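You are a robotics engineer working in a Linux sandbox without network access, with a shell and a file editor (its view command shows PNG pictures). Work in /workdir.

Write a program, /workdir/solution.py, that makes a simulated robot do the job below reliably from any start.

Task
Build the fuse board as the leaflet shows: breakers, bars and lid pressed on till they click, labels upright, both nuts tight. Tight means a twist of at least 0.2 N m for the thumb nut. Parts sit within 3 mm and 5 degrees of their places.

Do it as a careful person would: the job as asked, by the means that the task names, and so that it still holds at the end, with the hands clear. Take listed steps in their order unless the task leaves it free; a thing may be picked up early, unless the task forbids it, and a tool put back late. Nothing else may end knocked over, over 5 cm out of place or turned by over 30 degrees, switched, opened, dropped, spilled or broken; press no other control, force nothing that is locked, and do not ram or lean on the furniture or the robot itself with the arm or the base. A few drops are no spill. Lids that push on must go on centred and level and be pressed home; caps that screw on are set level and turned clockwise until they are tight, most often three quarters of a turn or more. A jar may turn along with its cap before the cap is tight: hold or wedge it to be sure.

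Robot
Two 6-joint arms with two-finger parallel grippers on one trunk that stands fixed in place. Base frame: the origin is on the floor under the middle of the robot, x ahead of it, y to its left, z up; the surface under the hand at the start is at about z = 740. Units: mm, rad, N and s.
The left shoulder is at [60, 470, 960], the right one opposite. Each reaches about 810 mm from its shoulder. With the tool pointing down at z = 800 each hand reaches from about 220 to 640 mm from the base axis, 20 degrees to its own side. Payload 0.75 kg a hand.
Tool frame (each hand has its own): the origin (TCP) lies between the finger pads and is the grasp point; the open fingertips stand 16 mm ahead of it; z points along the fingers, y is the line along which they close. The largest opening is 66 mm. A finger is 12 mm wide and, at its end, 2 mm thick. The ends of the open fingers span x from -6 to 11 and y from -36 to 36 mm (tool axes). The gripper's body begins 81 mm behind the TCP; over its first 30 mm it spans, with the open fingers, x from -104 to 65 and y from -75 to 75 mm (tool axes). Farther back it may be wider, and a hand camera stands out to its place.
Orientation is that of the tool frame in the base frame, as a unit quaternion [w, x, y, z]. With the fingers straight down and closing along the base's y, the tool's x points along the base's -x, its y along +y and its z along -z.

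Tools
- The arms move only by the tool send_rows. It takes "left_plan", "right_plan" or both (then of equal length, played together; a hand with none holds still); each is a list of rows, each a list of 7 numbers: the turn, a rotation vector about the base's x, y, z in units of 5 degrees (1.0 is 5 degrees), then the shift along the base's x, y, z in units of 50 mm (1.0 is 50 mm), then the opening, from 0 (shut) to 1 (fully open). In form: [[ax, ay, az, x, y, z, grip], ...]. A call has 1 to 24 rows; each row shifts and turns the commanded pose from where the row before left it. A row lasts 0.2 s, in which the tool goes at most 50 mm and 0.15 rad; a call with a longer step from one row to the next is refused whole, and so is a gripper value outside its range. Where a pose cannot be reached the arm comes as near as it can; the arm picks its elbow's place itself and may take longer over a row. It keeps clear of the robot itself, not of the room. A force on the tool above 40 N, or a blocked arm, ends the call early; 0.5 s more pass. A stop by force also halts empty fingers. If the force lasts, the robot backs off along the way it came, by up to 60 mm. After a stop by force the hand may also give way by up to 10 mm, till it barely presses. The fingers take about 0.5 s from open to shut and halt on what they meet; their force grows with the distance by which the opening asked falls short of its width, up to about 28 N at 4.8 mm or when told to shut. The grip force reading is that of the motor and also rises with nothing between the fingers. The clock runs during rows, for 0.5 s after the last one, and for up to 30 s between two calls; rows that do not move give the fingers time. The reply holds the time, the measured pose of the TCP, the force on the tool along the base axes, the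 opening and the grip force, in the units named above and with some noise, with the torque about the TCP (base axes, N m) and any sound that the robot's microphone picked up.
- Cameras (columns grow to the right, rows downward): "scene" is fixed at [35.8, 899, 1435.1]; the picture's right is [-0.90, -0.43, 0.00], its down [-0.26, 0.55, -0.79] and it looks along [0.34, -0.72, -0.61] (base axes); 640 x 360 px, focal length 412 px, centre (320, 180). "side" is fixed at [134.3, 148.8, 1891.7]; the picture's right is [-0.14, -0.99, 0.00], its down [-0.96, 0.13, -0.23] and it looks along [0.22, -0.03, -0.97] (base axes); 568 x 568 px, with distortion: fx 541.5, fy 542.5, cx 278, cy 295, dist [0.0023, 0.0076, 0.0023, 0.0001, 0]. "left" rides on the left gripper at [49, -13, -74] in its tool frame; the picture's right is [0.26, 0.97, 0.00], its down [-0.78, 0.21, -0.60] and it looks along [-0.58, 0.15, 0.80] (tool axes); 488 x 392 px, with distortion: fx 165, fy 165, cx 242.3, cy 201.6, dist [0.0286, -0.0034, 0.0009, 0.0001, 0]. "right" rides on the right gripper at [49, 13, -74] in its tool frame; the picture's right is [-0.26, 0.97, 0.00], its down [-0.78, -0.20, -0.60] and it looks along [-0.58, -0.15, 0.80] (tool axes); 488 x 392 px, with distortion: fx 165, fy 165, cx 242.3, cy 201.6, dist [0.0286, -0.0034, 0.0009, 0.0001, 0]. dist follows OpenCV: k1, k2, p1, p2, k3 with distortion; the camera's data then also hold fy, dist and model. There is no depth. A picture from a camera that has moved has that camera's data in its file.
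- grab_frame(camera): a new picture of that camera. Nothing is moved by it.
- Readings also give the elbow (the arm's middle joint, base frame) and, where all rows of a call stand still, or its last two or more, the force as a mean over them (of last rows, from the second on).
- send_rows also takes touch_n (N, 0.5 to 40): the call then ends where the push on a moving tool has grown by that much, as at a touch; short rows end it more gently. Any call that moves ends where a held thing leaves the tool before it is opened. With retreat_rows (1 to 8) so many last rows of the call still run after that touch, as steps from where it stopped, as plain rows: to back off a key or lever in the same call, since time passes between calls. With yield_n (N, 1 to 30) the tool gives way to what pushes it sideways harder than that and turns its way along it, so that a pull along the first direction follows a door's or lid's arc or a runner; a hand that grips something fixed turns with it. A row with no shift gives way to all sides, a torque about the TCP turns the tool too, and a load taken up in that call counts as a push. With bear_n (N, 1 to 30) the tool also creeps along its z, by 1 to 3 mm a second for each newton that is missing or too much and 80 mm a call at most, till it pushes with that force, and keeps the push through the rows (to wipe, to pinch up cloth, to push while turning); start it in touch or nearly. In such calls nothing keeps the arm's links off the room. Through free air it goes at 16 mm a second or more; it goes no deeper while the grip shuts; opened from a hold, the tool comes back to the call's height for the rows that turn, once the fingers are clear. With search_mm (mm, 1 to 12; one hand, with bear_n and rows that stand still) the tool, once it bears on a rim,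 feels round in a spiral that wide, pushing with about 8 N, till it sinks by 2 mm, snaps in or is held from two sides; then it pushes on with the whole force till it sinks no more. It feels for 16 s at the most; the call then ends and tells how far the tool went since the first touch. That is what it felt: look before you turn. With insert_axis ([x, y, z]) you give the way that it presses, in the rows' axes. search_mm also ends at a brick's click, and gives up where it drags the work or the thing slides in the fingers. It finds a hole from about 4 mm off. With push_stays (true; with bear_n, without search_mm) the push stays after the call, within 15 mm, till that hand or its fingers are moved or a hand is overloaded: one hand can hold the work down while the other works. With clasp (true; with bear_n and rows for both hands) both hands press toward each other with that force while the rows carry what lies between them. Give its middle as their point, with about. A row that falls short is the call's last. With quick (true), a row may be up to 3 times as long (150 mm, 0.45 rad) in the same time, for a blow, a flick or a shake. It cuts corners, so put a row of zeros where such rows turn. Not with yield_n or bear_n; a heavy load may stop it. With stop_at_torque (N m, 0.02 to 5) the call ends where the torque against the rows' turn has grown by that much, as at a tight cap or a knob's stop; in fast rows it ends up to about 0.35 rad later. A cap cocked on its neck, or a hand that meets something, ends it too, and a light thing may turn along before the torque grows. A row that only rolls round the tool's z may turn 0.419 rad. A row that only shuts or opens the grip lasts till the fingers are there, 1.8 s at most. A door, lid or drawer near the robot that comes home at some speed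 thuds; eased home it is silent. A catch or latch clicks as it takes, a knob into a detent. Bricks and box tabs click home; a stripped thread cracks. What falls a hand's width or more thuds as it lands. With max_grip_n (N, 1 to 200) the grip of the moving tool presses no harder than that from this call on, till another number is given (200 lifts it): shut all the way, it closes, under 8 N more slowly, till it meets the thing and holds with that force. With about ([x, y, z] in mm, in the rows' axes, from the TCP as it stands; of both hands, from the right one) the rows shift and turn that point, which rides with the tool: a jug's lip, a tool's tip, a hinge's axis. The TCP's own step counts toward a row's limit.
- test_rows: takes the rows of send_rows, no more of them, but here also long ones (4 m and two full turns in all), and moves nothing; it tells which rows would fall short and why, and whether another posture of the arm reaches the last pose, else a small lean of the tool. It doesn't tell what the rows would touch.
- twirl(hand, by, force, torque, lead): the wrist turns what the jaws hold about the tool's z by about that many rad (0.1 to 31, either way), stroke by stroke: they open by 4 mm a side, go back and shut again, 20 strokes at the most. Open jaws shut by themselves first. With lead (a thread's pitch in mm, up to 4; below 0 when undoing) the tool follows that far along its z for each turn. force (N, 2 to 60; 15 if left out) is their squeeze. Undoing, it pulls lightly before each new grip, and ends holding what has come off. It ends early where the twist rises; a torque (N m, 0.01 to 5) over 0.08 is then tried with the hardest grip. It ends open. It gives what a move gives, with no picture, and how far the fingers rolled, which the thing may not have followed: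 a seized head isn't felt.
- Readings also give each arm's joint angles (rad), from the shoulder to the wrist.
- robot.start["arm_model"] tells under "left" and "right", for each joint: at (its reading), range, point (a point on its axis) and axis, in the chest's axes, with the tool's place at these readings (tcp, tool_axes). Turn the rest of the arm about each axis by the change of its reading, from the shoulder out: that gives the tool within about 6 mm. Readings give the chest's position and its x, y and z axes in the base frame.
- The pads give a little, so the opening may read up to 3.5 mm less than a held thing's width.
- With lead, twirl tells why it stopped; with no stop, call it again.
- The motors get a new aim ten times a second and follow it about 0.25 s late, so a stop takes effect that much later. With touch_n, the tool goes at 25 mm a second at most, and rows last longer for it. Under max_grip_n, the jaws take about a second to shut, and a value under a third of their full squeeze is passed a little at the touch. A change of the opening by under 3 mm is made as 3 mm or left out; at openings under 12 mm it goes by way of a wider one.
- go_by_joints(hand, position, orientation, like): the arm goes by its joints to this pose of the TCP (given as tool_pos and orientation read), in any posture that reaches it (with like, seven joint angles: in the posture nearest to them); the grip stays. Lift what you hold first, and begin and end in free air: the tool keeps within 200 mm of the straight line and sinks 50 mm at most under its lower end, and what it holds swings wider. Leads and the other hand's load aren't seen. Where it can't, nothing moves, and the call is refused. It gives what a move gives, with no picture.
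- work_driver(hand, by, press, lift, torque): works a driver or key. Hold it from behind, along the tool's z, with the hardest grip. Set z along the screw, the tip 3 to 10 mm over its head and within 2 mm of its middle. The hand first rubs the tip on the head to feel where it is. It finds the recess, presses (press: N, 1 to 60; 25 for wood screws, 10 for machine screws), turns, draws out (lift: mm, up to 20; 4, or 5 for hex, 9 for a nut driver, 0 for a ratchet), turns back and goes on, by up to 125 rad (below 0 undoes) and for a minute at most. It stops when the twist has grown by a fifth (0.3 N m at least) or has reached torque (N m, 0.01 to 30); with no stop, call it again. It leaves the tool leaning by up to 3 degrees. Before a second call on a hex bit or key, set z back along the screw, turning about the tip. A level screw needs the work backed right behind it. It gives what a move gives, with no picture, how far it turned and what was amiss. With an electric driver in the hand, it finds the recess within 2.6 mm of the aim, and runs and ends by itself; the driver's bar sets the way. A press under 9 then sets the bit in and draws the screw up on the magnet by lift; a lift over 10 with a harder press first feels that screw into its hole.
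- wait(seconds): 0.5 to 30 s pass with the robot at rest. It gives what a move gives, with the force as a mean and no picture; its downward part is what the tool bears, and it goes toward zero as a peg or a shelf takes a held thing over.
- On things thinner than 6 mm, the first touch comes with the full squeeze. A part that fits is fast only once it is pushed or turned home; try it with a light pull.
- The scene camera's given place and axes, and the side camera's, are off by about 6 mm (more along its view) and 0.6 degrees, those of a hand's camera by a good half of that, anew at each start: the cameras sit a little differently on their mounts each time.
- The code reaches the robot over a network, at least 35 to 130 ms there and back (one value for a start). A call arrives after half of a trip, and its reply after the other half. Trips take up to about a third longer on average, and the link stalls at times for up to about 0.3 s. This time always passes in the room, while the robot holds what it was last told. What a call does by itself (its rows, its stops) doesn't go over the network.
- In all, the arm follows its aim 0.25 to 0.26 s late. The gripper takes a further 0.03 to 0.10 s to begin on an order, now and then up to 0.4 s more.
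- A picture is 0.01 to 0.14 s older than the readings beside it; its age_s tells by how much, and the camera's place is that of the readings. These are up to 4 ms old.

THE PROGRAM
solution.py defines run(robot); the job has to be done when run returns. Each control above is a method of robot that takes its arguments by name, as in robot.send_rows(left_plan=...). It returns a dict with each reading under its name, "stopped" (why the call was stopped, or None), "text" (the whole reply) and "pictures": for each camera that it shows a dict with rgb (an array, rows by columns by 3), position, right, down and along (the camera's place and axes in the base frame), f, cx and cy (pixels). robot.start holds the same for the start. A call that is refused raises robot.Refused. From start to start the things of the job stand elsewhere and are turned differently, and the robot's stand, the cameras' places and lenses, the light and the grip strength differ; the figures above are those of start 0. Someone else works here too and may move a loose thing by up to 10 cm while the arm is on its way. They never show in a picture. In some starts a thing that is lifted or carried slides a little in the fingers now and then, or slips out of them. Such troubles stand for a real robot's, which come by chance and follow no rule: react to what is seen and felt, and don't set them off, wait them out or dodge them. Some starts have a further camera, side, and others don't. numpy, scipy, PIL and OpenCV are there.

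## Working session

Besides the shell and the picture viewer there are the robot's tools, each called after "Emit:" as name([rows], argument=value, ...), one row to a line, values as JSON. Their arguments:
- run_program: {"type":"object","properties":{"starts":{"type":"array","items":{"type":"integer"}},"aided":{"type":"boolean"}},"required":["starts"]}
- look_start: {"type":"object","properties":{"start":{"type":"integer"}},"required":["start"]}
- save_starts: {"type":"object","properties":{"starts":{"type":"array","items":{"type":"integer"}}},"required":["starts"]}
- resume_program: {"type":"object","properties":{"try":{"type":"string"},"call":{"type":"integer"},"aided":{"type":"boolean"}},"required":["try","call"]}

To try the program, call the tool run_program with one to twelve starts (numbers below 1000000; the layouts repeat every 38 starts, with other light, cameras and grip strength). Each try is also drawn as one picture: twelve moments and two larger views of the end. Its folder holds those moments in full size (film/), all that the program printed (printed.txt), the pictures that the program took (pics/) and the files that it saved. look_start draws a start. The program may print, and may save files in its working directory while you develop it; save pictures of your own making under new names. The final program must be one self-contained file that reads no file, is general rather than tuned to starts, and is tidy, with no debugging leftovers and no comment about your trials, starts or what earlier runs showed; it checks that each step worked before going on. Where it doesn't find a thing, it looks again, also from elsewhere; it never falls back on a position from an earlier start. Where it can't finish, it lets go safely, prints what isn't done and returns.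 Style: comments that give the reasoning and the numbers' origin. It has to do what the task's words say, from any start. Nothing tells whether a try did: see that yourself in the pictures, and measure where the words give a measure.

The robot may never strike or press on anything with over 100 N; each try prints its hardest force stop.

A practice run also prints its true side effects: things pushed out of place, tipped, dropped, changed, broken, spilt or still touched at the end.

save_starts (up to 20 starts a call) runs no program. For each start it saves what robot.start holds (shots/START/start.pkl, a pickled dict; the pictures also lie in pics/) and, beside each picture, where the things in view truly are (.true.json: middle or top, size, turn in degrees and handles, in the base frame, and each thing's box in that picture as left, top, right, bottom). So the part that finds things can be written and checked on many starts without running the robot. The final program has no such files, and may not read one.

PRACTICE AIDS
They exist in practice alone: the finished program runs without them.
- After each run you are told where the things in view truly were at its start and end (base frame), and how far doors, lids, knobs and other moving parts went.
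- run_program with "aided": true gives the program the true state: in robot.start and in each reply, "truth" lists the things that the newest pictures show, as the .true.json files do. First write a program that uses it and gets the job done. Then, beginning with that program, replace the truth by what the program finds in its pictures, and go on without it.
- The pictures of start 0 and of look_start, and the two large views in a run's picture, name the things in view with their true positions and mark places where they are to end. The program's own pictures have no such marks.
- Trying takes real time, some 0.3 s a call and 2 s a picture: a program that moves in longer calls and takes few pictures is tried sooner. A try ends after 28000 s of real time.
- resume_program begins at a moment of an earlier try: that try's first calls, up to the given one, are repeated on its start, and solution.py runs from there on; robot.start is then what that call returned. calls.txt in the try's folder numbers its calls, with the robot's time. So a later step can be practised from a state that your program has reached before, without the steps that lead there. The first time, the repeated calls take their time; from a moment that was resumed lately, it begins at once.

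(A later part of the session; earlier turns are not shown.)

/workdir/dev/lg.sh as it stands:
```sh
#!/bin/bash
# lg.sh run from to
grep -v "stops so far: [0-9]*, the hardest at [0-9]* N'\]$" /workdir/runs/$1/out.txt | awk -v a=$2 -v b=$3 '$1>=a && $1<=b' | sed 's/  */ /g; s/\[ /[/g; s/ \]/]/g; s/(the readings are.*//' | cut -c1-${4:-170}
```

```bash
cd /workdir; dev/lg.sh 011_start0 0 170 200 | grep -v "take.*False"
```

```text
 20 seek
 20 base [-533.8 -96.7 -750.5] grommet [-138, -184, 12] t0 | grommet [-248, 181, -2] t90 | grommet [-238, 87, 8] t18 | neutral [-197, -71, 17] t1 | earth [-163, -347, 7] t90 | main [84, -397, 16] t91 
 20 == grommet t 27 wall 67 wait 33 pics 8
 20 pick grommet left cost 10 at [-237.5 87.3 8.1] tilt 18 w 13 pad [0. 0. 13.5] lean 18 > 0 to [-85. 69.4 7.] True
 23 look l fixed 0.57 hand [0.2 2.3 -1.1] grommet 53/66 moved [-5.3 1.1 0.9][-5.2 3.6 1.7] 
 23 take grommet True [-243.5 88.1 8.5] 52/59 gain 604/248 [-0.7 -0.2 -0.5][-5.6 -5.3 0.5]
 24 line err [0.5 0.5 3.7] 
 25 >> ["left hand out of reach, approached as far as the arm can: row 4 (row 4: the arm would meet the robot's body; s"]
 25 line err [0.5 -0.9 12.6] 
 26 >> ["left hand out of reach, approached as far as the arm can: row 3 (row 3: the arm would meet the robot's body; s"]
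 26 line err [0.1 -0.6 11.8] 
 28 line err [-0.1 0.8 11.3] 
 28 !! grommet: the fingers missed the grommet
 28 recover
 28 pick grommet left cost 10 at [-243.5 88.1 8.5] tilt 20 w 13 pad [0. 0. 13.5] lean 20 > 0 to [-85.1 69.3 7.] True
 30 look l fixed 0.58 hand [-1.3 1.1 0.4] grommet 57/66 moved [0.1 0.6 -1.5][-1. -0.8 0.3] 
 30 take grommet True [-243.4 88.7 6.6] 56/64 gain 620/252 [-0. -0. -0.4][-0. -0.6 -0.]
 31 line err [-0.5 0.8 7.3] 
 32 >> ["left hand out of reach, approached as far as the arm can: row 5 (row 5: the arm would meet the robot's body; s"]
 32 line err [-2.6 2.4 17.9] 
 33 line err [-3.2 1.6 15.2] 
 35 line err [2.8 -0.1 16.6] 
 35 !! grommet: the fingers missed the grommet
 35 recover
 35 pick grommet left cost 12 at [-243.4 88.7 6.6] tilt 22 w 13 pad [0. 0. 13.5] lean 1 > 22 to [-85.1 69.3 7.] True
 38 look l fixed 0.69 hand [-1.7 1.3 0.7] grommet 58/72 moved [-0.6 -0.7 2.6][-0.6 0.5 -1.2] 
 38 take grommet True [-243.9 88. 10.] 58/71 gain 487/230 [0. -0. 0.8][-0.6 -1.7 -0.]
 39 line err [4.7 9. 4.5] 
 40 line err [6.1 3.3 14.2] 
 41 line err [4.3 -2.3 12.1] 
 43 line err [5.5 6.7 1.2] 
 43 !! grommet: the fingers missed the grommet
 43 recover
 43 pick grommet left cost 12 at [-243.9 88. 10.] tilt 23 w 13 pad [0. 0. 13.5] lean 1 > 22 to [-85.1 69.4 7.] True
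 45 look l fixed 0.69 hand [-0.6 0.7 0.] grommet 55/72 moved [-0.4 0.5 0.8][-1.1 -0.9 4.] 
 45 take grommet True [-244. 88.4 11.6] 54/74 gain 439/223 [0.3 -0.1 0.8][-0.8 -3.6 0.3]
 46 line err [2.7 2.9 4.7] 
 47 line err [-1.2 -1. 8.5] 
 48 line err [-0.7 -4.7 5.7] 
 50 line err [3.1 3.7 0.1] 
 50 !! grommet: the fingers missed the grommet
 50 recover
 50 pick grommet left cost 12 at [-244. 88.4 11.6] tilt 28 w 13 pad [0. 0. 13.5] lean 3 > 30 to [-85.1 69.4 6.9] True
 52 look l fixed 0.70 hand [0.1 1.3 0.2] grommet 59/76 moved [-0.4 4.6 -0.3][-0.2 -0.1 5.5] 
 52 take grommet True [-244.5 93.1 11.7] 48/61 gain 465/232 [-0. 0.1 0.4][0.5 -0.5 0.5]
 53 line err [1.7 4.8 -1.] 
 54 line err [0.2 4.4 -0.5] 
 55 line err [0.8 2. -0.5] 
 56 holds 12.1 27.9
 59 look l fixed 0.56 hand [0. 1.5 0.3] grommet 39/45 moved [-0.1 -0.6 -2.9][-1.8 0.3 1.8] part [1.2 9.8 31.4][0.7 1.2 4.1]
 60 line err [1.5 6.1 -7.2] part [1.6 6.4 23.6][1.8 0.6 1.6]
 61 look l fixed 0.56 hand [-1.6 1.2 0.1] grommet 40/46 moved [-1.7 1.1 -0.2][-0.8 -0.1 0.] part [-0.1 7.5 23.4][1. 0.6 1.6]
 62 line err [1.6 4.2 -4.4] part [1.7 4.6 22.4][1.5 0.4 1.2]
 63 line err [2. 2.5 6.4] part [2.2 2.7 20.3][0.7 -0.2 1.2]
 64 press 5 F [-0.1, 0.2, 17.6] z 49.4 part [2.4 2.5 20.4][0.7 -0.2 1.4]
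 65 line err [0.6 3.1 -8.3] part [0.7 3.4 22.6][1.1 0.5 1.]
 66 look l fixed 0.53 hand [-1. 1. 1.1] grommet 40/46 moved [-0.9 0.9 0.9][-0.7 -0.2 0.1] part [-0.3 4.3 23.5][0.4 0.3 1.1]
 67 line err [3. 1.5 -0.4] part [3.2 1.7 26.5][0.8 -0.2 0.6]
 68 line err [1.2 1.7 5.7] part [1.3 1.7 19.7][0.2 -0.3 0.8]
 69 >> ['stops so far: 1, the hardest at 41 N', 'stopped in row 6 (left hand): the force on the tool passed its limit at 41 N 
 69 !! grommet: the left arm was stopped: stopped in row 6 (left hand): the force on the tool passed its limit at 41 N 
 69 recover
 70 put
 71 line err [7.8 -1.6 -25.8] 
 75 look l fixed 0.48 hand [-0.1 2.4 0.1] grommet 42/47 moved [-0.4 2.3 0.5][-1.7 0.5 -0.1] 
 76 line err [0.2 -0.3 1.2] 
 79 line err [0. 0.5 0.5] 
 79 pick grommet left cost 10 at [-209.9 164.8 11.2] tilt 0 w 13 pad [0. 0. 13.5] lean 0 > 0 to [-85. 69.4 6.9] True
 81 look l fixed 0.70 hand [-0.8 0.4 0.4] grommet 61/77 moved [-0.6 -0. -0.7][0.2 1.2 -0.4] 
 81 take grommet True [-210.5 164.8 10.5] 56/72 gain 487/274 [0. 0. -0.][0. 0. -0.1]
 82 line err [-0. 1.1 -0.2] 
 83 line err [-2.5 1.6 -0.] 
 84 line err [-0.5 -0.4 -0.4] 
 85 holds 11.9 27.8
 88 look l fixed 0.62 hand [-0.2 0.1 1.5] grommet 50/61 moved [-0.3 1.4 0.8][-0.5 -0.3 -0.5] part [0.3 3.6 43.9][-0.4 -0.4 -0.2]
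 89 line err [-1.9 -0.2 -3.] part [-1.9 -0.2 27.9][0.1 0.1 -0.]
 90 look l fixed 0.60 hand [-0.4 1.3 1.2] grommet 49/61 moved [-0.4 1.3 1.2][-0.1 -0.1 0.1] part [-2.3 1.1 29.1][-0. 0.1 0.]
 91 line err [-2.1 0.1 -0.5] part [-2.1 0.1 26.5][0.1 0.2 -0.]
 92 line err [2.2 1. 4.2] part [2.2 1. 18.2][-0.2 -0.3 -0.]
 93 line err [1.6 -0.1 18.4] part [1.7 -0.2 17.4][-0.2 -0.7 -0.3]
 94 press 5 F [7.3, -6.5, -5.4] z 30.0 part [-1. 0.7 1.2][-0. 0.1 -0.1]
 97 line err [-0.4 -0.5 -4.5] 
 97 inserted False
 98 look l fixed 0.47 hand [-0.8 0.4 0.6] grommet 52/66 moved [-0.1 -0.2 -1.2][-0.2 -0.8 -0.9] 
 98 lies_in True [-0.8 0.9 -0.1][-0.4 -0.6 -1.]
 98 == grommet t 175 wall 255 wait 215 pics 21
 98 pick grommet right cost 19 at [-137.7 -184.3 11.6] tilt 0 w 13 pad [0. 0. 13.5] lean 7 > 8 to [-168.4 -120.5 0.] False
 101 look r fixed 0.70 hand [-0.6 -0.4 0.5] grommet 57/70 moved [-0.5 -0.1 0.5][1.6 0.3 0.6] 
 101 take grommet True [-138.2 -184.4 12.1] 57/70 gain 447/263 [0. -0. -0.][0. 0. -0.1]
 102 line err [1.7 -0.4 0.3] 
 103 line err [0.8 -0.4 1.1] 
 104 holds 12.0 28.1
 104 put
 107 look r fixed 0.54 hand [0.7 0.7 -0.5] grommet 52/58 moved [-0.5 -0.1 -2.][-1.7 -1.9 -0.3] 
 108 line err [0.5 -1.7 1.] 
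 111 line err [0.1 -0.1 -2.9] 
 111 pick grommet left cost 10 at [-168.2 -121.4 11.2] tilt 0 w 13 pad [0. 0. 13.5] lean 0 > 0 to [-85.1 -0.4 6.9] True
 116 look l fixed 0.47 hand [1.4 0.7 -0.7] grommet 50/59 moved [-2. -0.5 -1.][1. 0.5 -1.4] 
 116 take grommet True [-170.3 -121.8 10.2] 46/55 gain 507/276 [-0. 0.1 0.][0.1 0. 0.1]
 117 line err [1.1 0.1 -1.9] 
 118 line err [-0.8 -1.7 -1.5] 
 119 line err [-2.4 2.4 -5.5] 
 121 line err [1.1 1.5 -3.5] 
 121 !! grommet: the fingers missed the grommet
 121 recover
 121 pick grommet left cost 11 at [-170.3 -121.8 10.2] tilt 1 w 13 pad [0. 0. 13.5] lean 1 > 0 to [-85.1 -0.4 6.9] True
 123 look l fixed 0.49 hand [0.4 0.6 0.8] grommet 61/76 moved [1.1 0.3 0.5][1.1 0.3 -0.4] 
 123 take grommet True [-169.2 -121.5 10.8] 62/76 gain 486/274 [0. 0. 0.][0. 0. -0.]
 124 line err [0.3 -0.9 1.4] 
 125 line err [-0.3 -1. 0.7] 
 126 holds 12.0 28.3
 130 look l fixed 0.55 hand [-1.9 0.2 0.3] grommet 50/61 moved [-2.1 -0.8 -0.2][0.4 0.4 -0.1] part [-1.7 -1.8 43.9][0.1 0.6 0.1]
 131 line err [0.1 -1.3 0.1] part [0.1 -1.3 31.2][-0.1 0.1 -0.1]
 132 look l fixed 0.54 hand [-0.4 1.1 0.3] grommet 52/62 moved [-0.4 1.1 0.3][-0.2 -0.1 0.] part [-0.3 -0.2 31.5][-0.2 0. -0.1]
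 133 line err [0.7 -1.5 1.] part [0.7 -1.5 28.][-0.3 -0. 0.2]
 134 line err [-0.4 0.5 -0.8] part [-0.4 0.5 13.2][-0.2 -0.2 0.1]
 135 line err [-0.4 0.8 0.1] part [-0.3 0.9 -0.9][0.1 -0.3 -0.2]
 138 line err [-0.8 1.2 -5.1] 
 138 inserted False
 139 look l fixed 0.56 hand [-0.6 0.5 1.3] grommet 51/66 moved [-1.1 0.6 0.3][-0.8 -0.9 -0.4] 
 139 lies_in True [-1.4 1.5 -0.6][-0.8 -1.2 -0.7]
 139 == grommet t 258 wall 359 wait 313 pics 28
 139 pick grommet left cost 23 at [-254.3 181.8 -1.9] tilt 90 w 28 pad [-2.5 0. 11.2] lean 37 > 52 to [-94.6 278.2 0.] False
 141 look l fixed 0.68 hand [-2.5 1.4 -0.7] grommet 64/68 moved [1. 1.1 0.6][0.5 -0.2 -0.2] 
 141 take grommet True [-253.3 182.9 -1.3] 64/68 gain 931/373 [0. 0. 0.][0. -0. -0.]
 142 line err [-1.1 -0.2 -0.4] 
 143 line err [-0.3 -0.8 1.7] 
 144 holds 28.2 28.1
 144 put
 147 look l fixed 0.49 hand [0.2 0.4 0.7] grommet 82/85 moved [0.4 2.2 1.4][-2.8 -0.6 -1.] 
 148 line err [0.8 -1.1 -0.2] 
 151 line err [0.6 0.9 0.3] 
 151 pick grommet left cost 11 at [-93.3 276.7 11.2] tilt 0 w 13 pad [0. 0. 13.5] lean 0 > 0 to [-85.2 -70.4 6.9] True
 153 look l fixed 0.48 hand [0.1 0.6 1.9] grommet 52/72 moved [1.5 0.2 0.5][-0.9 -1.2 0.2] 
 153 take grommet True [-91.8 276.9 11.7] 51/71 gain 419/269 [0.1 0.1 -0.][-0. -0. 0.]
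 154 line err [-0.7 -0.4 -0.5] 
 155 line err [-2.4 1.7 -1.3] 
 156 line err [-0.6 -0.2 -0.8] 
 157 holds 11.9 28.3
 159 look l fixed 0.51 hand [-0.5 0.8 0.9] grommet 39/54 moved [-0.5 3. -0.7][-1.5 -0.5 -0.4] part [2. 3. 42.2][-1.5 -0.8 -0.3]
 160 line err [0.5 1.3 -5.7] part [0.5 1.3 25.3][0.2 0.2 -0.3]
 161 look l fixed 0.53 hand [-0.9 1. 0.1] grommet 42/58 moved [-0.9 1.2 -0.1][-0.3 0.1 0.1] part [-0.4 2.5 25.2][-0. 0.3 -0.1]
 161 !! k_hold
 161 !! end t 301 wall 413 wait 364 pics 33
```

```bash
cd /workdir; dev/lg.sh 011_start3 0 420 150 | grep -v "take.*False" | grep -v "line err" | head -190
```

```text
 20 seek
 23 look r fixed 0.69 hand [0.7 0.4 -1.] 
 25 look r fixed 0.72 hand [2.6 -1.8 0.5] 
 25 take nut True [-231. -52.1 9.6] 16/23 gain 111/152 [0.1 2.1 1.2][-2.7 -0.5 1.1]
 25 base [-535.8 -102.4 -751.4] grommet [-214, -144, 11] t0 | grommet [-163, 124, 11] t0 | grommet [-152, -104, 11] t0 | neutral [-248, 28, 1] t110 | 
 25 == grommet t 53 wall 88 wait 54 pics 10
 25 pick grommet left cost 9 at [-162.7 123.6 11.1] tilt 0 w 13 pad [0. 0. 13.5] lean 0 > 0 to [-85.7 70.3 7.] True
 28 look l fixed 0.67 hand [-0.9 -0.5 3.] grommet 55/74 moved [-0.5 -0.8 -0.7][-0.6 0.8 -0.9] 
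 28 take grommet True [-163.3 122.8 10.4] 40/58 gain 607/277 [-0.1 0. 0.][0. 0.1 -0.]
 31 holds 11.8 33.0
 34 look l fixed 0.59 hand [-0. -0.9 -0.] grommet 51/65 moved [-0.2 -0.6 -1.5][-2. -1.4 0.4] part [1. -0.7 43.5][-2. -1.6 0.7]
 36 look l fixed 0.55 hand [-0.1 -0.1 0.3] grommet 51/63 moved [-0.2 -0. 0.2][-0.6 -0. 0.3] part [-1.3 -0.4 29.7][-0.5 -0.1 -0.]
 40 press 5 F [2.3, -1.7, 11.8] z 48.9 part [2.1 -1.4 18.7][-0.4 -0.8 -0.1]
 42 look l fixed 0.51 hand [-0.2 -0.4 1.] grommet 49/63 moved [-0.2 -0.4 1.1][-0.5 0.2 0.1] part [-0.6 -1.3 27.4][-0.5 0.4 0.]
 46 press 5 F [1.4, -2.0, 13.0] z 48.5 part [1.8 -2.4 18.3][-0.8 -0.5 -0.4]
 48 look l fixed 0.47 hand [-0.2 -0.5 0.7] grommet 48/63 moved [-0.2 -0.5 0.7][-0.2 -0. -0.2] part [1.2 0.1 27.6][-0.2 -0.5 0.1]
 52 press 5 F [-4.4, 2.2, 11.0] z 48.6 part [1.4 -2.6 18.6][-0.8 -0.6 -0.2]
 54 look l fixed 0.51 hand [-0.5 0. -0.1] grommet 48/63 moved [-0.5 0.1 -0.1][-0.6 0.1 0.2] part [-1.1 0.2 25.6][-0.6 0.1 0.5]
 58 press 5 F [-3.4, 2.0, 14.8] z 48.6 part [1.6 -2.9 18.6][-0.7 -0.7 0.1]
 60 look l fixed 0.50 hand [-0.9 -0.3 0.5] grommet 48/62 moved [-0.9 -0.3 0.6][-0.2 0.1 0.2] part [-0.5 -1.1 25.8][-0.2 -0.1 0.2]
 64 press 5 F [-0.1, -1.0, 11.8] z 48.5 part [1.7 -3. 18.5][-0.7 -0.9 -0.2]
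 66 look l fixed 0.48 hand [0. -0.1 0.8] grommet 48/63 moved [-0. -0.1 0.7][-0.1 -0.1 0.1] part [0.3 0.4 25.6][-0.1 0.1 0.3]
 70 press 5 F [3.4, -4.3, 14.9] z 48.6 part [1.8 -2.7 18.5][-1. -0.6 -0.]
 72 look l fixed 0.50 hand [0. 0.2 0.8] grommet 47/62 moved [0. 0.2 0.8][-0.2 -0. 0.1] part [0.1 -0.9 26.3][-0. -0. 0.4]
 76 press 5 F [-3.2, 0.5, 13.0] z 49.2 part [1.8 -2.6 19.1][-0.8 -0.8 -0.4]
 78 look l fixed 0.50 hand [-0.3 0.1 0.6] grommet 48/62 moved [-0.3 0.1 0.6][-0.1 -0. 0.2] part [-0.7 -0.5 26.2][-0.3 -0.1 0.1]
 82 press 5 F [-1.3, -0.1, 14.2] z 48.2 part [1.3 -3. 18.2][-0.8 -0.5 -0.]
 84 look l fixed 0.52 hand [-0.1 -0.3 0.9] grommet 47/61 moved [-0.1 -0.3 1.][-0.4 -0.1 0.] part [2.4 1. 26.1][-0.3 -0.3 -0.3]
 87 press 5 F [0.6, -0.3, 11.3] z 51.9 part [3.6 -1.8 21.9][-0.8 -0.8 0.2]
 89 look l fixed 0.53 hand [-0. -0.3 0.6] grommet 47/61 moved [-0. -0.3 0.6][-0.3 -0.2 0.1] part [0.3 0.7 27.7][-0. -0.1 -0.]
 93 press 5 F [-7.9, 6.2, 13.9] z 48.5 part [1.2 -1.9 18.5][-0.6 -0.6 -0.1]
 95 look l fixed 0.52 hand [-1. -0.1 0.1] grommet 47/61 moved [-1. -0.1 0.2][-0.1 0.2 0.1] part [-0.2 -1.1 23.9][0. 0.1 0.6]
 98 >> ['stops so far: 1, the hardest at 45 N', 'stopped in row 6 (left hand): the force on the tool passed its limit at 45 N 
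 98 !! grommet: the left arm was stopped: stopped in row 6 (left hand): the force on the tool passed its limit at 45 N 
 98 recover
 99 put
 104 look l fixed 0.53 hand [0.3 0.3 0.8] grommet 49/62 moved [0.2 0.7 1.][-3.1 0.1 0.3] 
 108 pick grommet left cost 9 at [-200.5 0.4 11.2] tilt 0 w 13 pad [0. 0. 13.5] lean 0 > 0 to [-85.5 70.5 7.] True
 111 look l fixed 0.54 hand [-0.6 -2.1 0.7] grommet 54/73 moved [-0. -0.1 -0.7][0.1 -1.1 -0.5] 
 111 take grommet True [-200.5 0.2 10.5] 54/73 gain 530/267 [-0. 0. -0.][-0. -0. -0.]
 114 holds 12.0 33.0
 116 look l fixed 0.57 hand [-0.3 0.7 -0.6] grommet 47/62 moved [-0.6 1.7 -1.2][-1.9 -0.1 0.1] part [0.4 1.4 45.3][-1.8 -0.2 0.2]
 118 look l fixed 0.53 hand [-0.5 -0.1 -0.1] grommet 48/62 moved [-0.5 -0.1 -0.][0.1 0.1 0.] part [-1.6 1.3 30.2][0.2 0.3 0.3]
 122 press 5 F [2.0, -1.9, 13.3] z 48.1 part [0.9 -1.3 17.4][-0.5 -0.5 -0.3]
 124 look l fixed 0.55 hand [-1. -0.4 0.8] grommet 47/63 moved [-1. -0.3 0.8][-0.4 -0.1 -0.] part [-0.9 0.3 26.8][-0.2 -0.2 0.1]
 128 press 5 F [-6.6, 4.9, 10.1] z 48.7 part [1.3 -0.7 18.][-0.6 -0.6 0.1]
 130 look l fixed 0.55 hand [-0.6 -0.7 0.2] grommet 47/62 moved [-0.6 -0.8 0.3][0.4 -0. -0.1] part [-1.1 -0.4 25.9][0.5 0. -0.2]
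 136 inserted False
 137 look l fixed 0.60 hand [-0.2 -0.1 0.5] grommet 60/76 moved [-0.4 -0. 0.3][0.5 -0.4 -0.4] 
 137 lies_in True [-0.4 0.2 -1.3][0.3 -0.8 -0.2]
 137 == grommet t 216 wall 381 wait 342 pics 30
 137 pick grommet left cost 9 at [-151.6 -103.6 11.2] tilt 0 w 13 pad [0. 0. 13.5] lean 0 > 0 to [-85.5 0.4 6.9] True
 139 look l fixed 0.63 hand [-0.1 -0.3 0.1] grommet 47/67 moved [0.3 0.3 -0.6][-0.7 -1. -0.7] 
 139 take grommet True [-151.4 -103.2 10.6] 50/72 gain 578/273 [-0. 0.1 -0.][0.1 0. -0.2]
 142 holds 12.0 33.1
 144 look l fixed 0.55 hand [-0.2 -0.4 1.1] grommet 50/65 moved [-0.4 -0.2 -0.8][-1. 0.7 0.3] part [-1. 0.2 43.1][-1.2 0.5 0.4]
 146 look l fixed 0.53 hand [-0.3 -0.5 1.1] grommet 50/65 moved [-0.2 -0.5 1.1][0.2 -0. -0.2] part [-0.8 0.5 28.9][0.5 0.1 -0.1]
 150 press 5 F [-2.7, 1.8, 11.1] z 48.3 part [1.8 -1.8 18.6][-0.6 -0.5 -0.1]
 152 look l fixed 0.54 hand [-0.6 -0.3 0.4] grommet 49/65 moved [-0.6 -0.3 0.3][-0.2 -0.2 0.2] part [-0.9 0.8 24.8][0.2 -0.1 0.5]
 156 press 5 F [-1.1, 1.6, 10.1] z 47.2 part [1.3 -1.2 17.3][-0.4 -0.6 -0.1]
 158 look l fixed 0.52 hand [-0.2 -0.5 1.] grommet 50/65 moved [-0.2 -0.5 0.9][-0.4 -0.4 -0.] part [-0.3 -1.6 26.2][-0.3 -0.2 -0.]
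 162 press 5 F [-1.9, 1.5, 12.5] z 48.3 part [1.2 -1.8 18.5][-0.6 -0.4 -0.3]
 164 look l fixed 0.52 hand [-0.8 0.1 -0.2] grommet 51/66 moved [-0.8 0.1 -0.2][-0.1 -0.1 0.1] part [0.4 -0.2 23.8][-0. -0.2 0.2]
 168 press 5 F [-3.5, 2.2, 11.1] z 48.2 part [1.4 -2.4 18.3][-0.8 -0.4 -0.1]
 170 look l fixed 0.53 hand [-1. -0.6 -0.2] grommet 51/66 moved [-1. -0.6 -0.1][0.1 -0. 0.1] part [0.3 -0.5 26.8][0.4 -0.2 0.4]
 176 inserted False
 177 look l fixed 0.54 hand [-0.3 -0.3 0.9] grommet 50/74 moved [-0.2 -0.3 0.7][0.1 -0.1 -0.4] 
 177 lies_in True [0.4 -0.8 -1.][-0.4 -0.3 -0.2]
 177 == grommet t 267 wall 472 wait 431 pics 38
 177 pick grommet left cost 10 at [-214.5 -144.2 10.9] tilt 1 w 13 pad [0. 0. 13.5] lean 15 > 15 to [-85.5 -69.6 6.9] True
 180 look l fixed 0.52 hand [1.2 -0.3 1.4] grommet 51/67 moved [-0. -0.4 -0.3][1.7 0.1 -0.6] 
 180 take grommet True [-214.5 -144.6 10.6] 49/65 gain 386/254 [0. -0. -0.][0. -0. -0.1]
 183 holds 11.8 33.0
 187 look l fixed 0.58 hand [-0.6 -0.5 0.5] grommet 42/54 moved [-0.7 -0.5 -1.][-0.7 -0.6 -0.] part [2.5 0.8 44.1][-0.9 -0.8 0.]
 189 look l fixed 0.54 hand [-0.5 -0.4 0.] grommet 41/54 moved [-0.5 -0.3 -0.][-0.2 -0.1 -0.] part [1. -0.5 31.4][-0.6 -0.2 -0.1]
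 193 press 5 F [0.2, 0.6, 9.2] z 45.1 part [0.6 -2.9 16.8][-0.9 -0.3 0.3]
 195 look l fixed 0.57 hand [0.5 0.1 0.9] grommet 43/54 moved [0.5 0.1 0.8][-0.2 -0.2 0.1] part [-1.2 0.8 26.1][-0.1 0.3 0.4]
 199 press 5 F [3.7, -4.3, 11.2] z 46.0 part [0.9 -3.2 17.6][-0.9 -0.5 -0.1]
 201 look l fixed 0.54 hand [-0.4 -0.4 0.8] grommet 43/54 moved [-0.3 -0.4 0.9][0.1 -0.1 -0.1] part [0.3 0.9 23.][0.4 0. 0.3]
 207 inserted False
 208 look l fixed 0.62 hand [-0.2 -0.2 0.3] grommet 43/62 moved [-0.3 -1.4 0.7][-0.7 -1.5 -0.7] 
 208 lies_in True [0.1 -0.2 -0.7][-0.5 -1.3 -0.7]
 208 == neutral t 321 wall 555 wait 511 pics 44
 208 pick neutral left cost 23 at [-250. 27.4 0.5] tilt 110 w 56 pad [0. 0. 19.] lean 12 > 8 to [-115.7 167.8 6.7] False
 211 look l fixed 0.56 hand [0.5 -2. 0.] neutral 91/102 moved [2.7 -0.7 -0.5][0.4 -0.1 -0.5] 
 211 take neutral True [-247.3 26.6 0.] 92/103 gain 2618/1151 [0. -0. 0.1][0.1 -0.1 -0.]
 216 !! neutral: the fingers missed the neutral
 216 recover
 216 pick neutral left cost 22 at [-247.3 26.6 0.] tilt 110 w 56 pad [0. 0. 19.] lean 12 > 8 to [-172. 160.5 6.7] False
 218 look l fixed 0.59 hand [0. -1.2 0.2] neutral 88/98 moved [0.1 -0.5 -0.1][-0.1 0. -0.1] 
 218 take neutral True [-247.1 26.1 -0.] 89/99 gain 2582/1121 [0. -0. 0.][0. -0.1 0.]
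 223 !! neutral: the fingers missed the neutral
 223 recover
 223 pick neutral left cost 24 at [-247.1 26.1 -0.] tilt 110 w 56 pad [0. 0. 19.] lean 12 > 8 to [-167.9 -81.4 6.7] False
 225 look l fixed 0.60 hand [-0.2 -0.6 -0.1] neutral 90/100 moved [-0.1 -0.2 0.2][0. -0.1 0.1] 
 225 take neutral True [-247.3 25.9 0.1] 90/99 gain 2579/1118 [-0. -0. -0.][-0. 0. -0.]
 230 !! neutral: the fingers missed the neutral
 230 recover
 230 pick neutral left cost 23 at [-247.3 25.9 0.1] tilt 110 w 56 pad [0. 0. 19.] lean 12 > 8 to [-184.1 -24.4 6.7] False
 232 look l fixed 0.58 hand [0. -0.5 0.5] neutral 89/98 moved [0. 0.1 -0.][-0.4 0.1 0.] 
 232 take neutral True [-247.2 26. 0.1] 89/98 gain 2587/1123 [0. -0. 0.][0. 0. -0.]
 237 !! neutral: the fingers missed the neutral
 237 recover
 237 pick neutral left cost 22 at [-247.2 26. 0.1] tilt 110 w 56 pad [0. 0. 19.] lean 12 > 8 to [-183.8 176.1 6.7] False
 239 look l fixed 0.59 hand [0. -0.1 -0.1] neutral 89/99 moved [0.1 -0. -0.3][0.1 0. -0.] 
 239 take neutral True [-247.1 25.9 -0.1] 90/101 gain 2599/1133 [0. -0. 0.1][-0. -0. 0.]
 244 !! neutral: the fingers missed the neutral
 244 recover
 244 pick neutral left cost 22 at [-247.1 25.9 -0.1] tilt 110 w 56 pad [0. 0. 19.] lean 12 > 8 to [-174.1 170.2 6.7] False
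 246 look l fixed 0.59 hand [0.1 -0.4 0.6] neutral 91/100 moved [-0.2 -0. -0.][0.4 0. -0.] 
 246 take neutral True [-247.2 25.9 -0.2] 91/100 gain 2561/1126 [0. -0. 0.][-0.1 -0. 0.]
 251 !! neutral: the fingers missed the neutral
 251 recover
 251 !! SKIPPED neutral
 251 recover
 251 == earth t 391 wall 626 wait 570 pics 50
 251 make_room
 251 pick main right cost 0 at [80. -348.2 17.8] tilt 91 w 44 pad [0. -6. 58.5] lean 16 > 15 to [-144.9 -170.4 17.2] False
 255 look r fixed 0.65 hand [0.2 3.4 -0.1] main 202/227 moved [-0.6 -0.1 0.4][-1.1 1.3 -0.1] 
 255 take main True [79.3 -348.3 18.2] 202/227 gain 7525/3183 [-0. -0. 0.][-0.1 0. -0.]
 258 holds 44.5 33.4
 258 put
 262 look r fixed 0.60 hand [2.4 -3.8 -0.2] main 193/218 moved [3.3 -4. -2.][-0.3 1.9 -0.3] 
 266 pick earth right cost 30 at [26.9 -313.1 7.5] tilt 88 w 33 pad [-2.5 0. 16.7] lean 2 > 0 to [-188.4 -78.1 6.7] False
 268 look r fixed 0.69 hand [-0.6 1.1 -0.5] earth 85/115 moved [-1.2 -0.1 -0.][-1.1 -0.3 -1.8] 
 268 take earth True [25.7 -313.2 7.4] 93/121 gain 2827/1136 [0. 0. 0.][-0. 0. -0.]
 271 holds 33.0 32.7
 271 put
 274 look r fixed 0.56 hand [-0.5 -1.4 -1.] earth 55/115 moved [-0.5 -1.6 -2.4][-1.7 0.4 -0.2] 
 278 pick earth left cost 22 at [-192.2 -61. 6.7] tilt 90 w 56 pad [-2.5 0. 19.] lean 45 > 45 to [63.6 -47.7 6.9] True
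 282 look l fixed 0.43 hand [-0.9 1.6 -0.4] earth 89/136 moved [0.9 -1.1 -0.1][-0.4 0.6 -0.7] 
 282 take earth True [-191.3 -62.2 6.6] 90/136 gain 1522/824 [0. -0.1 -0.][0. -0. 0.]
 284 >> ['stops so far: 2, the hardest at 45 N', 'stopped in row 8 (left hand): the force on the tool passed its limit at 40 N 
 284 !! earth: the left arm was stopped: stopped in row 8 (left hand): the force on the tool passed its limit at 40 N 
 284 recover
 284 pick earth left cost 25 at [-191.3 -62.2 6.6] tilt 90 w 33 pad [-2.5 0. 16.7] lean 14 > 15 to [-170.6 146.2 6.7] False
 288 look l fixed 0.52 hand [0.1 -0.4 1.] earth 129/170 moved [-0.2 0.7 0.6][6.4 2.1 0.2] 
 288 take earth True [-191.5 -61.5 7.2] 130/170 gain 2725/1144 [0. 0. 0.][0.1 0. 0.]
 292 holds 33.2 32.8
 292 put
 295 look l fixed 0.65 hand [-0.1 0.7 -0.] earth 66/129 moved [-0.3 0.7 -1.4][-0.2 -1.7 -0.7] 
 299 pick earth left cost 14 at [-184.9 136.4 6.7] tilt 90 w 56 pad [-2.5 0. 19.] lean 45 > 45 to [63.6 -47.7 6.9] True
 301 look l fixed 0.44 hand [-0.2 -1.3 -0.3] earth 101/154 moved [1.4 0.9 -0.1][-0. 0.5 1.4] 
 301 take earth True [-183.5 137.4 6.6] 102/154 gain 2215/1153 [0. 0.1 -0.][-0. 0. 0.]
 305 holds 54.8 33.7
 308 look l fixed 0.56 hand [1.5 1.6 1.6] earth 66/123 moved [1.2 1.4 4.6][0.8 -0.8 0.8] part [0.3 1.5 36.6][0.9 -0.8 0.7]
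 310 look l fixed 0.57 hand [0.4 -1. 1.1] earth 46/122 moved [0.3 -0.6 1.5][0.5 -0. 0.3] part [0.7 -1. 18.3][0.5 -0.4 0.1]
 313 press 12 F [-1.1, 3.7, 16.3] z 30.9 part [1.2 0.3 4.5][-0.1 -0.1 0.]
 314 press 20 F [9.9, -8.8, 19.8] z 29.5 part [0.3 0.8 3.][-0.3 0.2 0.3]
 315 press 27 F [3.1, 0.8, 25.5] z 29.5 part [0.3 0.8 3.][-0.3 0.2 0.3]
 316 press 34 F [8.2, -6.1, 30.2] z 30.1 part [0.2 1. 3.6][-0.3 0.2 0.3]
 318 look l fixed 0.37 hand [0.9 -0.4 2.2] earth 38/92 moved [0.8 -0.3 1.8][0.4 0.5 0.3] part [-1.2 1.2 4.][0.7 1.1 0.5]
 321 press 12 F [8.0, -7.6, 14.9] z 30.9 part [-0.3 1.1 4.1][-0.1 0.3 0.2]
 322 press 20 F [3.6, -1.3, 20.7] z 30.7 part [-0.5 1.1 3.9][-0.2 0.4 0.2]
 323 press 27 F [13.3, -10.9, 26.9] z 30.3 part [-0.6 1.3 3.6][-0.3 0.4 0.4]
 324 press 34 F [0.3, 4.7, 30.8] z 30.3 part [0. 2.7 3.5][-0.2 0.5 0.5]
 327 inserted False
 328 look l fixed 0.56 hand [0.8 -0.3 0.5] earth 56/143 moved [-0.6 0.5 0.2][3. -0.2 -0.] 
 328 !! earth: the earth is not to be seen at its seat
 328 recover
 328 seek
 331 look l fixed 0.55 hand [-0.5 -0.3 0.7] 
 333 look l fixed 0.63 hand [0.5 -0.6 0.] 
 336 look l fixed 0.57 hand [0.1 -0.5 0.9] 
 336 take earth True [61. -46.7 20.9] 154/307 gain 2060/2243 [0.2 -1.9 -1.8][-1. -2.1 1.]
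 336 pick earth left cost 14 at [61. -46.7 20.9] tilt 6 w 56 pad [0. 0. 19.] lean 39 > 45 to [63.5 -47.7 6.9] True
 338 look l fixed 0.66 hand [-0.6 -1.6 -0.7] earth 89/157 moved [0.7 -0.9 5.4][1.2 -0.6 -0.2] 
 338 take earth True [62.2 -47.4 25.8] 92/158 gain 351/596 [0.4 0.2 -0.6][0.5 2.1 0.2]
 341 holds 55.0 32.9
 343 look l fixed 0.51 hand [0.6 -0.2 0.2] earth 53/142 moved [2.4 0.2 1.][0.1 -10.8 -0.3] part [3.1 -2.3 37.8][0. -10.8 -0.4]
 345 look l fixed 0.50 hand [-0.2 -0.5 -0.2] earth 88/133 moved [-0.7 -0.7 0.1][-0.6 -1. 0.2] part [0. -0.9 18.7][-0.2 -1.2 0.2]
 349 look l fixed 0.59 hand [-0.5 -0.6 1.6] earth 96/132 moved [-0.5 -1. 0.9][-1.4 -0.2 0.1] part [1.5 0.4 14.4][-1.3 -0.1 0.]
 353 look l fixed 0.52 hand [1. -1. -0.3] earth 80/131 moved [0.9 -0.9 -0.4][-0.8 -0.7 0.1] part [-0.1 0.9 10.9][-1.3 -0.8 0.2]
 354 !! earth: the left arm can not reach there
 354 recover
 355 put
 359 look l fixed 0.65 hand [-1.4 -0.1 0.7] earth 53/128 moved [0.3 0.4 7.][2.3 0.7 -0.9] 
 361 put
 363 look l fixed 0.65 hand [-0.6 -2.2 -0.7] earth 71/133 moved [-1.3 -1.9 1.4][-0.9 -0.3 0.2] 
 365 put
 368 look l fixed 0.59 hand [1.9 0.5 1.3] earth 58/137 moved [2.6 0.5 1.8][0.2 1.1 0.7] 
 370 put
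 373 look l fixed 0.61 hand [-1.2 -1.1 1.1] earth 70/137 moved [-1.5 -0.4 0.6][-1.9 -0.4 -0.1] 
 374 !! SKIPPED earth
 374 recover
 375 put
 377 look l fixed 0.49 hand [0.8 -1. 0.9] earth 47/137 moved [1. -0.9 1.4][-0.1 0.3 0.] 
 379 put
 382 look l fixed 0.59 hand [-0.5 -0.5 -0.3] earth 68/137 moved [0.4 0.1 -0.][-0.7 0.4 0.6] 
 383 >> ['stops so far: 3, the hardest at 45 N', 'stopped in row 5 (left hand): the force on the tool passed its limit at 40 N 
```

```bash
cd /workdir; ls runs/011_start0 runs/011_start0/film; sed -n 20,36p runs/011_start0/calls.txt | cut -c1-400; grep -h "out of reach" runs/011_*/out.txt | cut -c1-150
```

```text
runs/011_start0:
calls.txt
film
film.png
found.pkl
log.pkl
out.txt
ov
pics
printed.txt
solution.py
st

runs/011_start0/film:
00_0s.png
01_20s.png
02_57s.png
03_68s.png
04_88s.png
05_110s.png
06_134s.png
07_159s.png
08_195s.png
09_219s.png
10_264s.png
11_301s.png
20 27.5 s grab_frame
21 51.9 s send_rows
22 54.3 s send_rows
23 54.4 s grab_frame
24 57.5 s send_rows
25 58.9 s send_rows
26 60.1 s send_rows
27 61.2 s send_rows
28 62.6 s send_rows
29 64.0 s send_rows
30 64.2 s grab_frame
31 66.0 s send_rows
32 67.6 s send_rows
33 69.1 s send_rows
34 70.1 s send_rows
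35 71.5 s send_rows
36 77.0 s send_rows
  25    >> ["left hand out of reach, approached as far as the arm can: row 4 (row 4: the arm would meet the robot's body; s"]
  26    >> ["left hand out of reach, approached as far as the arm can: row 3 (row 3: the arm would meet the robot's body; s"]
  32    >> ["left hand out of reach, approached as far as the arm can: row 5 (row 5: the arm would meet the robot's body; s"]
 213    >> ["left hand out of reach, approached as far as the arm can: row 4 (row 4: the arm would meet the robot's body; s", 'stops so far: 1, the ha
 220    >> ["left hand out of reach, approached as far as the arm can: row 5 (row 5: the arm would meet the robot's body; s", 'stops so far: 1, the ha
 227    >> ["left hand out of reach, approached as far as the arm can: row 4 (row 4: the arm would meet the robot's body; s", 'stops so far: 1, the ha
 234    >> ["left hand out of reach, approached as far as the arm can: row 6 (row 6: the arm would meet the robot's body; s", 'stops so far: 1, the ha
 241    >> ["left hand out of reach, approached as far as the arm can: row 6 (row 6: the arm would meet the robot's body; s", 'stops so far: 1, the ha
 248    >> ["left hand out of reach, approached as far as the arm can: row 5 (row 5: the arm would meet the robot's body; s", 'stops so far: 1, the ha
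 653    >> ['right hand out of reach, approached as far as the arm can: row 1 (row 1: joint 2 at its end (1 is at the shoul', 'stops so far: 4, the ha
```

```bash
cd /workdir; dev/lg.sh 011_start3 28 60 150; echo ...; dev/lg.sh 011_start3 278 284 150; echo ...; dev/lg.sh 011_start3 353 445 150 | grep -v "take.*False"
```

```text
 28 look l fixed 0.67 hand [-0.9 -0.5 3.] grommet 55/74 moved [-0.5 -0.8 -0.7][-0.6 0.8 -0.9] 
 28 take grommet True [-163.3 122.8 10.4] 40/58 gain 607/277 [-0.1 0. 0.][0. 0.1 -0.]
 29 line err [-0.1 -0.4 0.5] 
 30 line err [-0.6 1.2 1.3] 
 31 holds 11.8 33.0
 34 look l fixed 0.59 hand [-0. -0.9 -0.] grommet 51/65 moved [-0.2 -0.6 -1.5][-2. -1.4 0.4] part [1. -0.7 43.5][-2. -1.6 0.7]
 35 line err [-1.1 -0.4 -1.5] part [-1.1 -0.3 29.5][0. -0.1 -0.3]
 36 look l fixed 0.55 hand [-0.1 -0.1 0.3] grommet 51/63 moved [-0.2 -0. 0.2][-0.6 -0. 0.3] part [-1.3 -0.4 29.7][-0.5 -0.1 -0.]
 37 line err [0. -0.6 0.9] part [0.1 -0.6 27.9][-0.3 -0. -0.3]
 38 line err [0.7 -0.1 4.8] part [0.8 -0.2 18.8][-0.2 -0.4 0.1]
 39 line err [2.2 -0.9 19.7] part [2.4 -1. 18.7][-0.4 -0.8 -0.1]
 40 press 5 F [2.3, -1.7, 11.8] z 48.9 part [2.1 -1.4 18.7][-0.4 -0.8 -0.1]
 41 line err [-0.3 -0.9 -4.7] part [-0.4 -0.9 26.3][-0. 0.3 -0.1]
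 42 look l fixed 0.51 hand [-0.2 -0.4 1.] grommet 49/63 moved [-0.2 -0.4 1.1][-0.5 0.2 0.1] part [-0.6 -1.3 27.4][-0.5 0.4 0.]
 43 line err [0.6 -0.4 1.2] part [0.6 -0.5 28.2][-0.1 -0. -0.1]
 44 line err [0.4 -1.8 5.] part [0.5 -1.9 19.][-0.2 -0.5 -0.1]
 45 line err [2. -1.8 19.4] part [2.2 -2. 18.4][-0.7 -0.6 -0.6]
 46 press 5 F [1.4, -2.0, 13.0] z 48.5 part [1.8 -2.4 18.3][-0.8 -0.5 -0.4]
 47 line err [1.3 0.6 -4.1] part [1.4 0.6 26.9][0. -0.4 0.3]
 48 look l fixed 0.47 hand [-0.2 -0.5 0.7] grommet 48/63 moved [-0.2 -0.5 0.7][-0.2 -0. -0.2] part [1.2 0.1 27.6][-0.2 -0.5 0.1]
 49 line err [1.9 -0.5 0.5] part [2. -0.6 27.5][-0.2 -0.2 0.2]
 50 line err [0.7 -1. 5.] part [0.8 -1.1 19.][-0.3 -0.3 -0.1]
 51 line err [1.7 -1.9 19.6] part [1.9 -2.1 18.6][-0.7 -0.8 -0.3]
 52 press 5 F [-4.4, 2.2, 11.0] z 48.6 part [1.4 -2.6 18.6][-0.8 -0.6 -0.2]
 53 line err [-0.5 -0. -5.4] part [-0.5 0.1 25.6][0. 0. 0.3]
 54 look l fixed 0.51 hand [-0.5 0. -0.1] grommet 48/63 moved [-0.5 0.1 -0.1][-0.6 0.1 0.2] part [-1.1 0.2 25.6][-0.6 0.1 0.5]
 55 line err [1.5 -0.5 0.7] part [1.6 -0.4 27.7][-0.1 -0.3 -0.1]
 56 line err [-0. -1.1 4.7] part [0. -1.1 18.7][-0.2 -0.3 -0.1]
 57 line err [1.6 -2.5 19.6] part [1.8 -2.6 18.6][-0.6 -0.8 -0.1]
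 58 press 5 F [-3.4, 2.0, 14.8] z 48.6 part [1.6 -2.9 18.6][-0.7 -0.7 0.1]
 59 line err [1.3 -0.6 -5.8] part [0.4 -0.7 25.2][0. -0.2 0.]
 60 look l fixed 0.50 hand [-0.9 -0.3 0.5] grommet 48/62 moved [-0.9 -0.3 0.6][-0.2 0.1 0.2] part [-0.5 -1.1 25.8][-0.2 -0.1 0.2]
...
 278 line err [0.9 -1.4 -4.4] 
 278 pick earth left cost 22 at [-192.2 -61. 6.7] tilt 90 w 56 pad [-2.5 0. 19.] lean 45 > 45 to [63.6 -47.7 6.9] True
 282 look l fixed 0.43 hand [-0.9 1.6 -0.4] earth 89/136 moved [0.9 -1.1 -0.1][-0.4 0.6 -0.7] 
 282 take earth True [-191.3 -62.2 6.6] 90/136 gain 1522/824 [0. -0.1 -0.][0. -0. 0.]
 283 line err [-7.3 31.2 -9.6] 
 284 >> ['stops so far: 2, the hardest at 45 N', 'stopped in row 8 (left hand): the force on the tool passed its limit at 40 N 
 284 !! earth: the left arm was stopped: stopped in row 8 (left hand): the force on the tool passed its limit at 40 N 
 284 recover
 284 pick earth left cost 25 at [-191.3 -62.2 6.6] tilt 90 w 33 pad [-2.5 0. 16.7] lean 14 > 15 to [-170.6 146.2 6.7] False
...
 353 look l fixed 0.52 hand [1. -1. -0.3] earth 80/131 moved [0.9 -0.9 -0.4][-0.8 -0.7 0.1] part [-0.1 0.9 10.9][-1.3 -0.8 0.2]
 354 line err [-2. 1.4 0.1] part [-2. 1.2 12.9][-1. -0.1 0.2]
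 354 !! earth: the left arm can not reach there
 354 recover
 355 put
 359 look l fixed 0.65 hand [-1.4 -0.1 0.7] earth 53/128 moved [0.3 0.4 7.][2.3 0.7 -0.9] 
 360 line err [10.9 -5.9 14.9] 
 361 put
 363 look l fixed 0.65 hand [-0.6 -2.2 -0.7] earth 71/133 moved [-1.3 -1.9 1.4][-0.9 -0.3 0.2] 
 364 line err [8.8 5.3 14.9] 
 365 put
 368 look l fixed 0.59 hand [1.9 0.5 1.3] earth 58/137 moved [2.6 0.5 1.8][0.2 1.1 0.7] 
 369 line err [2.3 -3.7 14.2] 
 370 put
 373 look l fixed 0.61 hand [-1.2 -1.1 1.1] earth 70/137 moved [-1.5 -0.4 0.6][-1.9 -0.4 -0.1] 
 374 line err [3. -4.9 14.7] 
 374 !! SKIPPED earth
 374 recover
 375 put
 377 look l fixed 0.49 hand [0.8 -1. 0.9] earth 47/137 moved [1. -0.9 1.4][-0.1 0.3 0.] 
 378 line err [3.9 -7.3 14.6] 
 379 put
 382 look l fixed 0.59 hand [-0.5 -0.5 -0.3] earth 68/137 moved [0.4 0.1 -0.][-0.7 0.4 0.6] 
 383 >> ['stops so far: 3, the hardest at 45 N', 'stopped in row 5 (left hand): the force on the tool passed its limit at 40 N 
 384 put
 385 line err [6.7 -2.6 -1.8] 
 388 look l fixed 0.64 hand [0.7 0.6 0.5] earth 57/138 moved [1. 0.8 0.4][-0.2 -0.3 -0.] 
 389 line err [2.2 -0.3 13.] 
 390 put
 393 look l fixed 0.52 hand [-1.3 -1. 0.3] earth 55/137 moved [-1.4 -1. -1.3][-0.4 0.1 -0.4] 
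 394 line err [1.1 -2.7 11.4] 
 394 == main t 678 wall 1037 wait 960 pics 78
 394 pick main right cost 21 at [-180.7 -170.6 17.6] tilt 90 w 44 pad [0. 0. 58.5] lean 37 > 52 to [-183.2 -178.8 0.] False
 397 look r fixed 0.50 hand [1.1 1.2 1.1] main 305/377 moved [0.1 -0.1 0.1][0.4 0. 0.2] 
 397 take main True [-180.6 -170.7 17.7] 305/377 gain 6002/2775 [-0. 0. 0.][0. 0. 0.]
 398 line err [-1.2 0.6 -1.7] 
 399 line err [2.8 -0.8 -0.] 
 400 line err [2.3 -1.7 0.1] 
 401 holds 44.5 32.8
 401 put
 404 look r fixed 0.67 hand [1. 0.9 1.6] main 268/307 moved [1.3 1.3 2.3][0.9 -1.5 0.4] 
 405 line err [0.7 1.6 2.5] 
 408 line err [-1.5 0.7 -3.] 
 408 pick main left cost 9 at [-183.5 -176.9 37.9] tilt 0 w 44 pad [0. 0. 58.5] lean 15 > 15 to [-0.2 72.5 5.9] True
 411 look l fixed 0.63 hand [-0.1 -1. 0.2] main 207/240 moved [0.7 -0.1 0.][-0.6 -0.4 0.1] 
 411 take main True [-182.9 -177. 37.9] 206/239 gain 1741/865 [0. -0. -0.][-0. -0. -0.]
 412 line err [-0.2 0.3 -4.3] 
 413 line err [1. 1.1 -3.1] 
 414 line err [-0.2 0.9 -5.] 
 416 line err [-2.2 0.2 -9.9] 
 416 !! main: the fingers missed the main
 416 recover
 417 pick main left cost 9 at [-182.9 -177. 37.9] tilt 1 w 44 pad [0. 0. 58.5] lean 16 > 15 to [-0.2 72.5 5.9] True
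 419 look l fixed 0.65 hand [-0.4 -1. 0.2] main 298/353 moved [0. -0.1 0.4][0.1 -0.2 0.2] 
 419 take main True [-182.8 -177.1 38.2] 297/351 gain 3154/1662 [-0. -0. -0.][-0. 0. -0.]
 420 line err [2.2 -0.8 2.] 
 421 line err [-0.2 -0.8 0.4] 
 422 holds 44.5 32.7
 424 look l fixed 0.63 hand [-0.2 -0.3 -0.3] main 216/299 moved [-0.2 0.9 -1.4][0.6 0.3 0.5] part [0. -1.1 68.1][1.4 1.6 0.4]
 425 line err [1. 1.1 0.] part [3. -1.9 41.3][0. 0.1 0.2]
 426 look l fixed 0.66 hand [-0.8 -1. 0.] main 202/287 moved [-0.8 -0.9 0.2][0. -0. -0.] part [2.2 -2.8 41.5][0. 0. 0.2]
 427 line err [0.6 1.2 -1.4] part [2.6 -1.8 35.9][0.1 0.1 0.2]
 428 line err [-0. -0.8 0.4] part [1.9 -3.9 24.7][-0.1 0.2 -0.1]
 429 line err [-0.1 -0.5 6.6] part [0. -0.6 5.6][-0.2 -0.3 -0.1]
 430 press 12 F [9.8, -4.6, 11.7] z 74.5 part [0.3 0.2 4.3][-0.3 -0.3 0.2]
 431 press 20 F [-1.1, -0.1, 13.3] z 71.1 part [-0. 0.8 0.8][-0.1 -0.1 -0.]
 434 line err [-0.6 0.2 -5.1] 
 434 inserted True
 435 look l fixed 0.64 hand [-0.3 -0.1 0.5] main 206/264 moved [0.3 -0.7 1.3][-0.5 -0.8 -0.] 
 435 lies_in True [-0.1 0.2 1.1][-0.5 -0.7 -0.]
 435 == trip t 746 wall 1134 wait 1053 pics 85
 435 pick trip left cost 17 at [-62.7 -214.3 38.6] tilt 1 w 44 pad [0. 6. 58.5] lean 52 > 52 to [-0.2 36.5 5.9] True
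 437 look l fixed 0.64 hand [-0.4 -0.4 0.7] trip 299/345 moved [0.6 -0.2 0.1][-0.6 -0.3 -0.2] 
 437 take trip True [-62.1 -214.5 38.7] 299/345 gain 4552/1811 [0. -0. 0.][-0. -0. 0.]
 438 line err [0.1 -2.1 2.2] 
 439 line err [0.1 -0. 2.3] 
 440 line err [-0.1 -0.1 0.5] 
 441 holds 44.5 32.9
 442 >> ['stops so far: 4, the hardest at 45 N', 'stopped in row 6 (left hand): the force on the tool passed its limit at 40 N 
 442 !! trip: the left arm was stopped: stopped in row 6 (left hand): the force on the tool passed its limit at 40 N 
 442 recover
 443 put
 444 line err [5.2 -5.8 6.5] 
```

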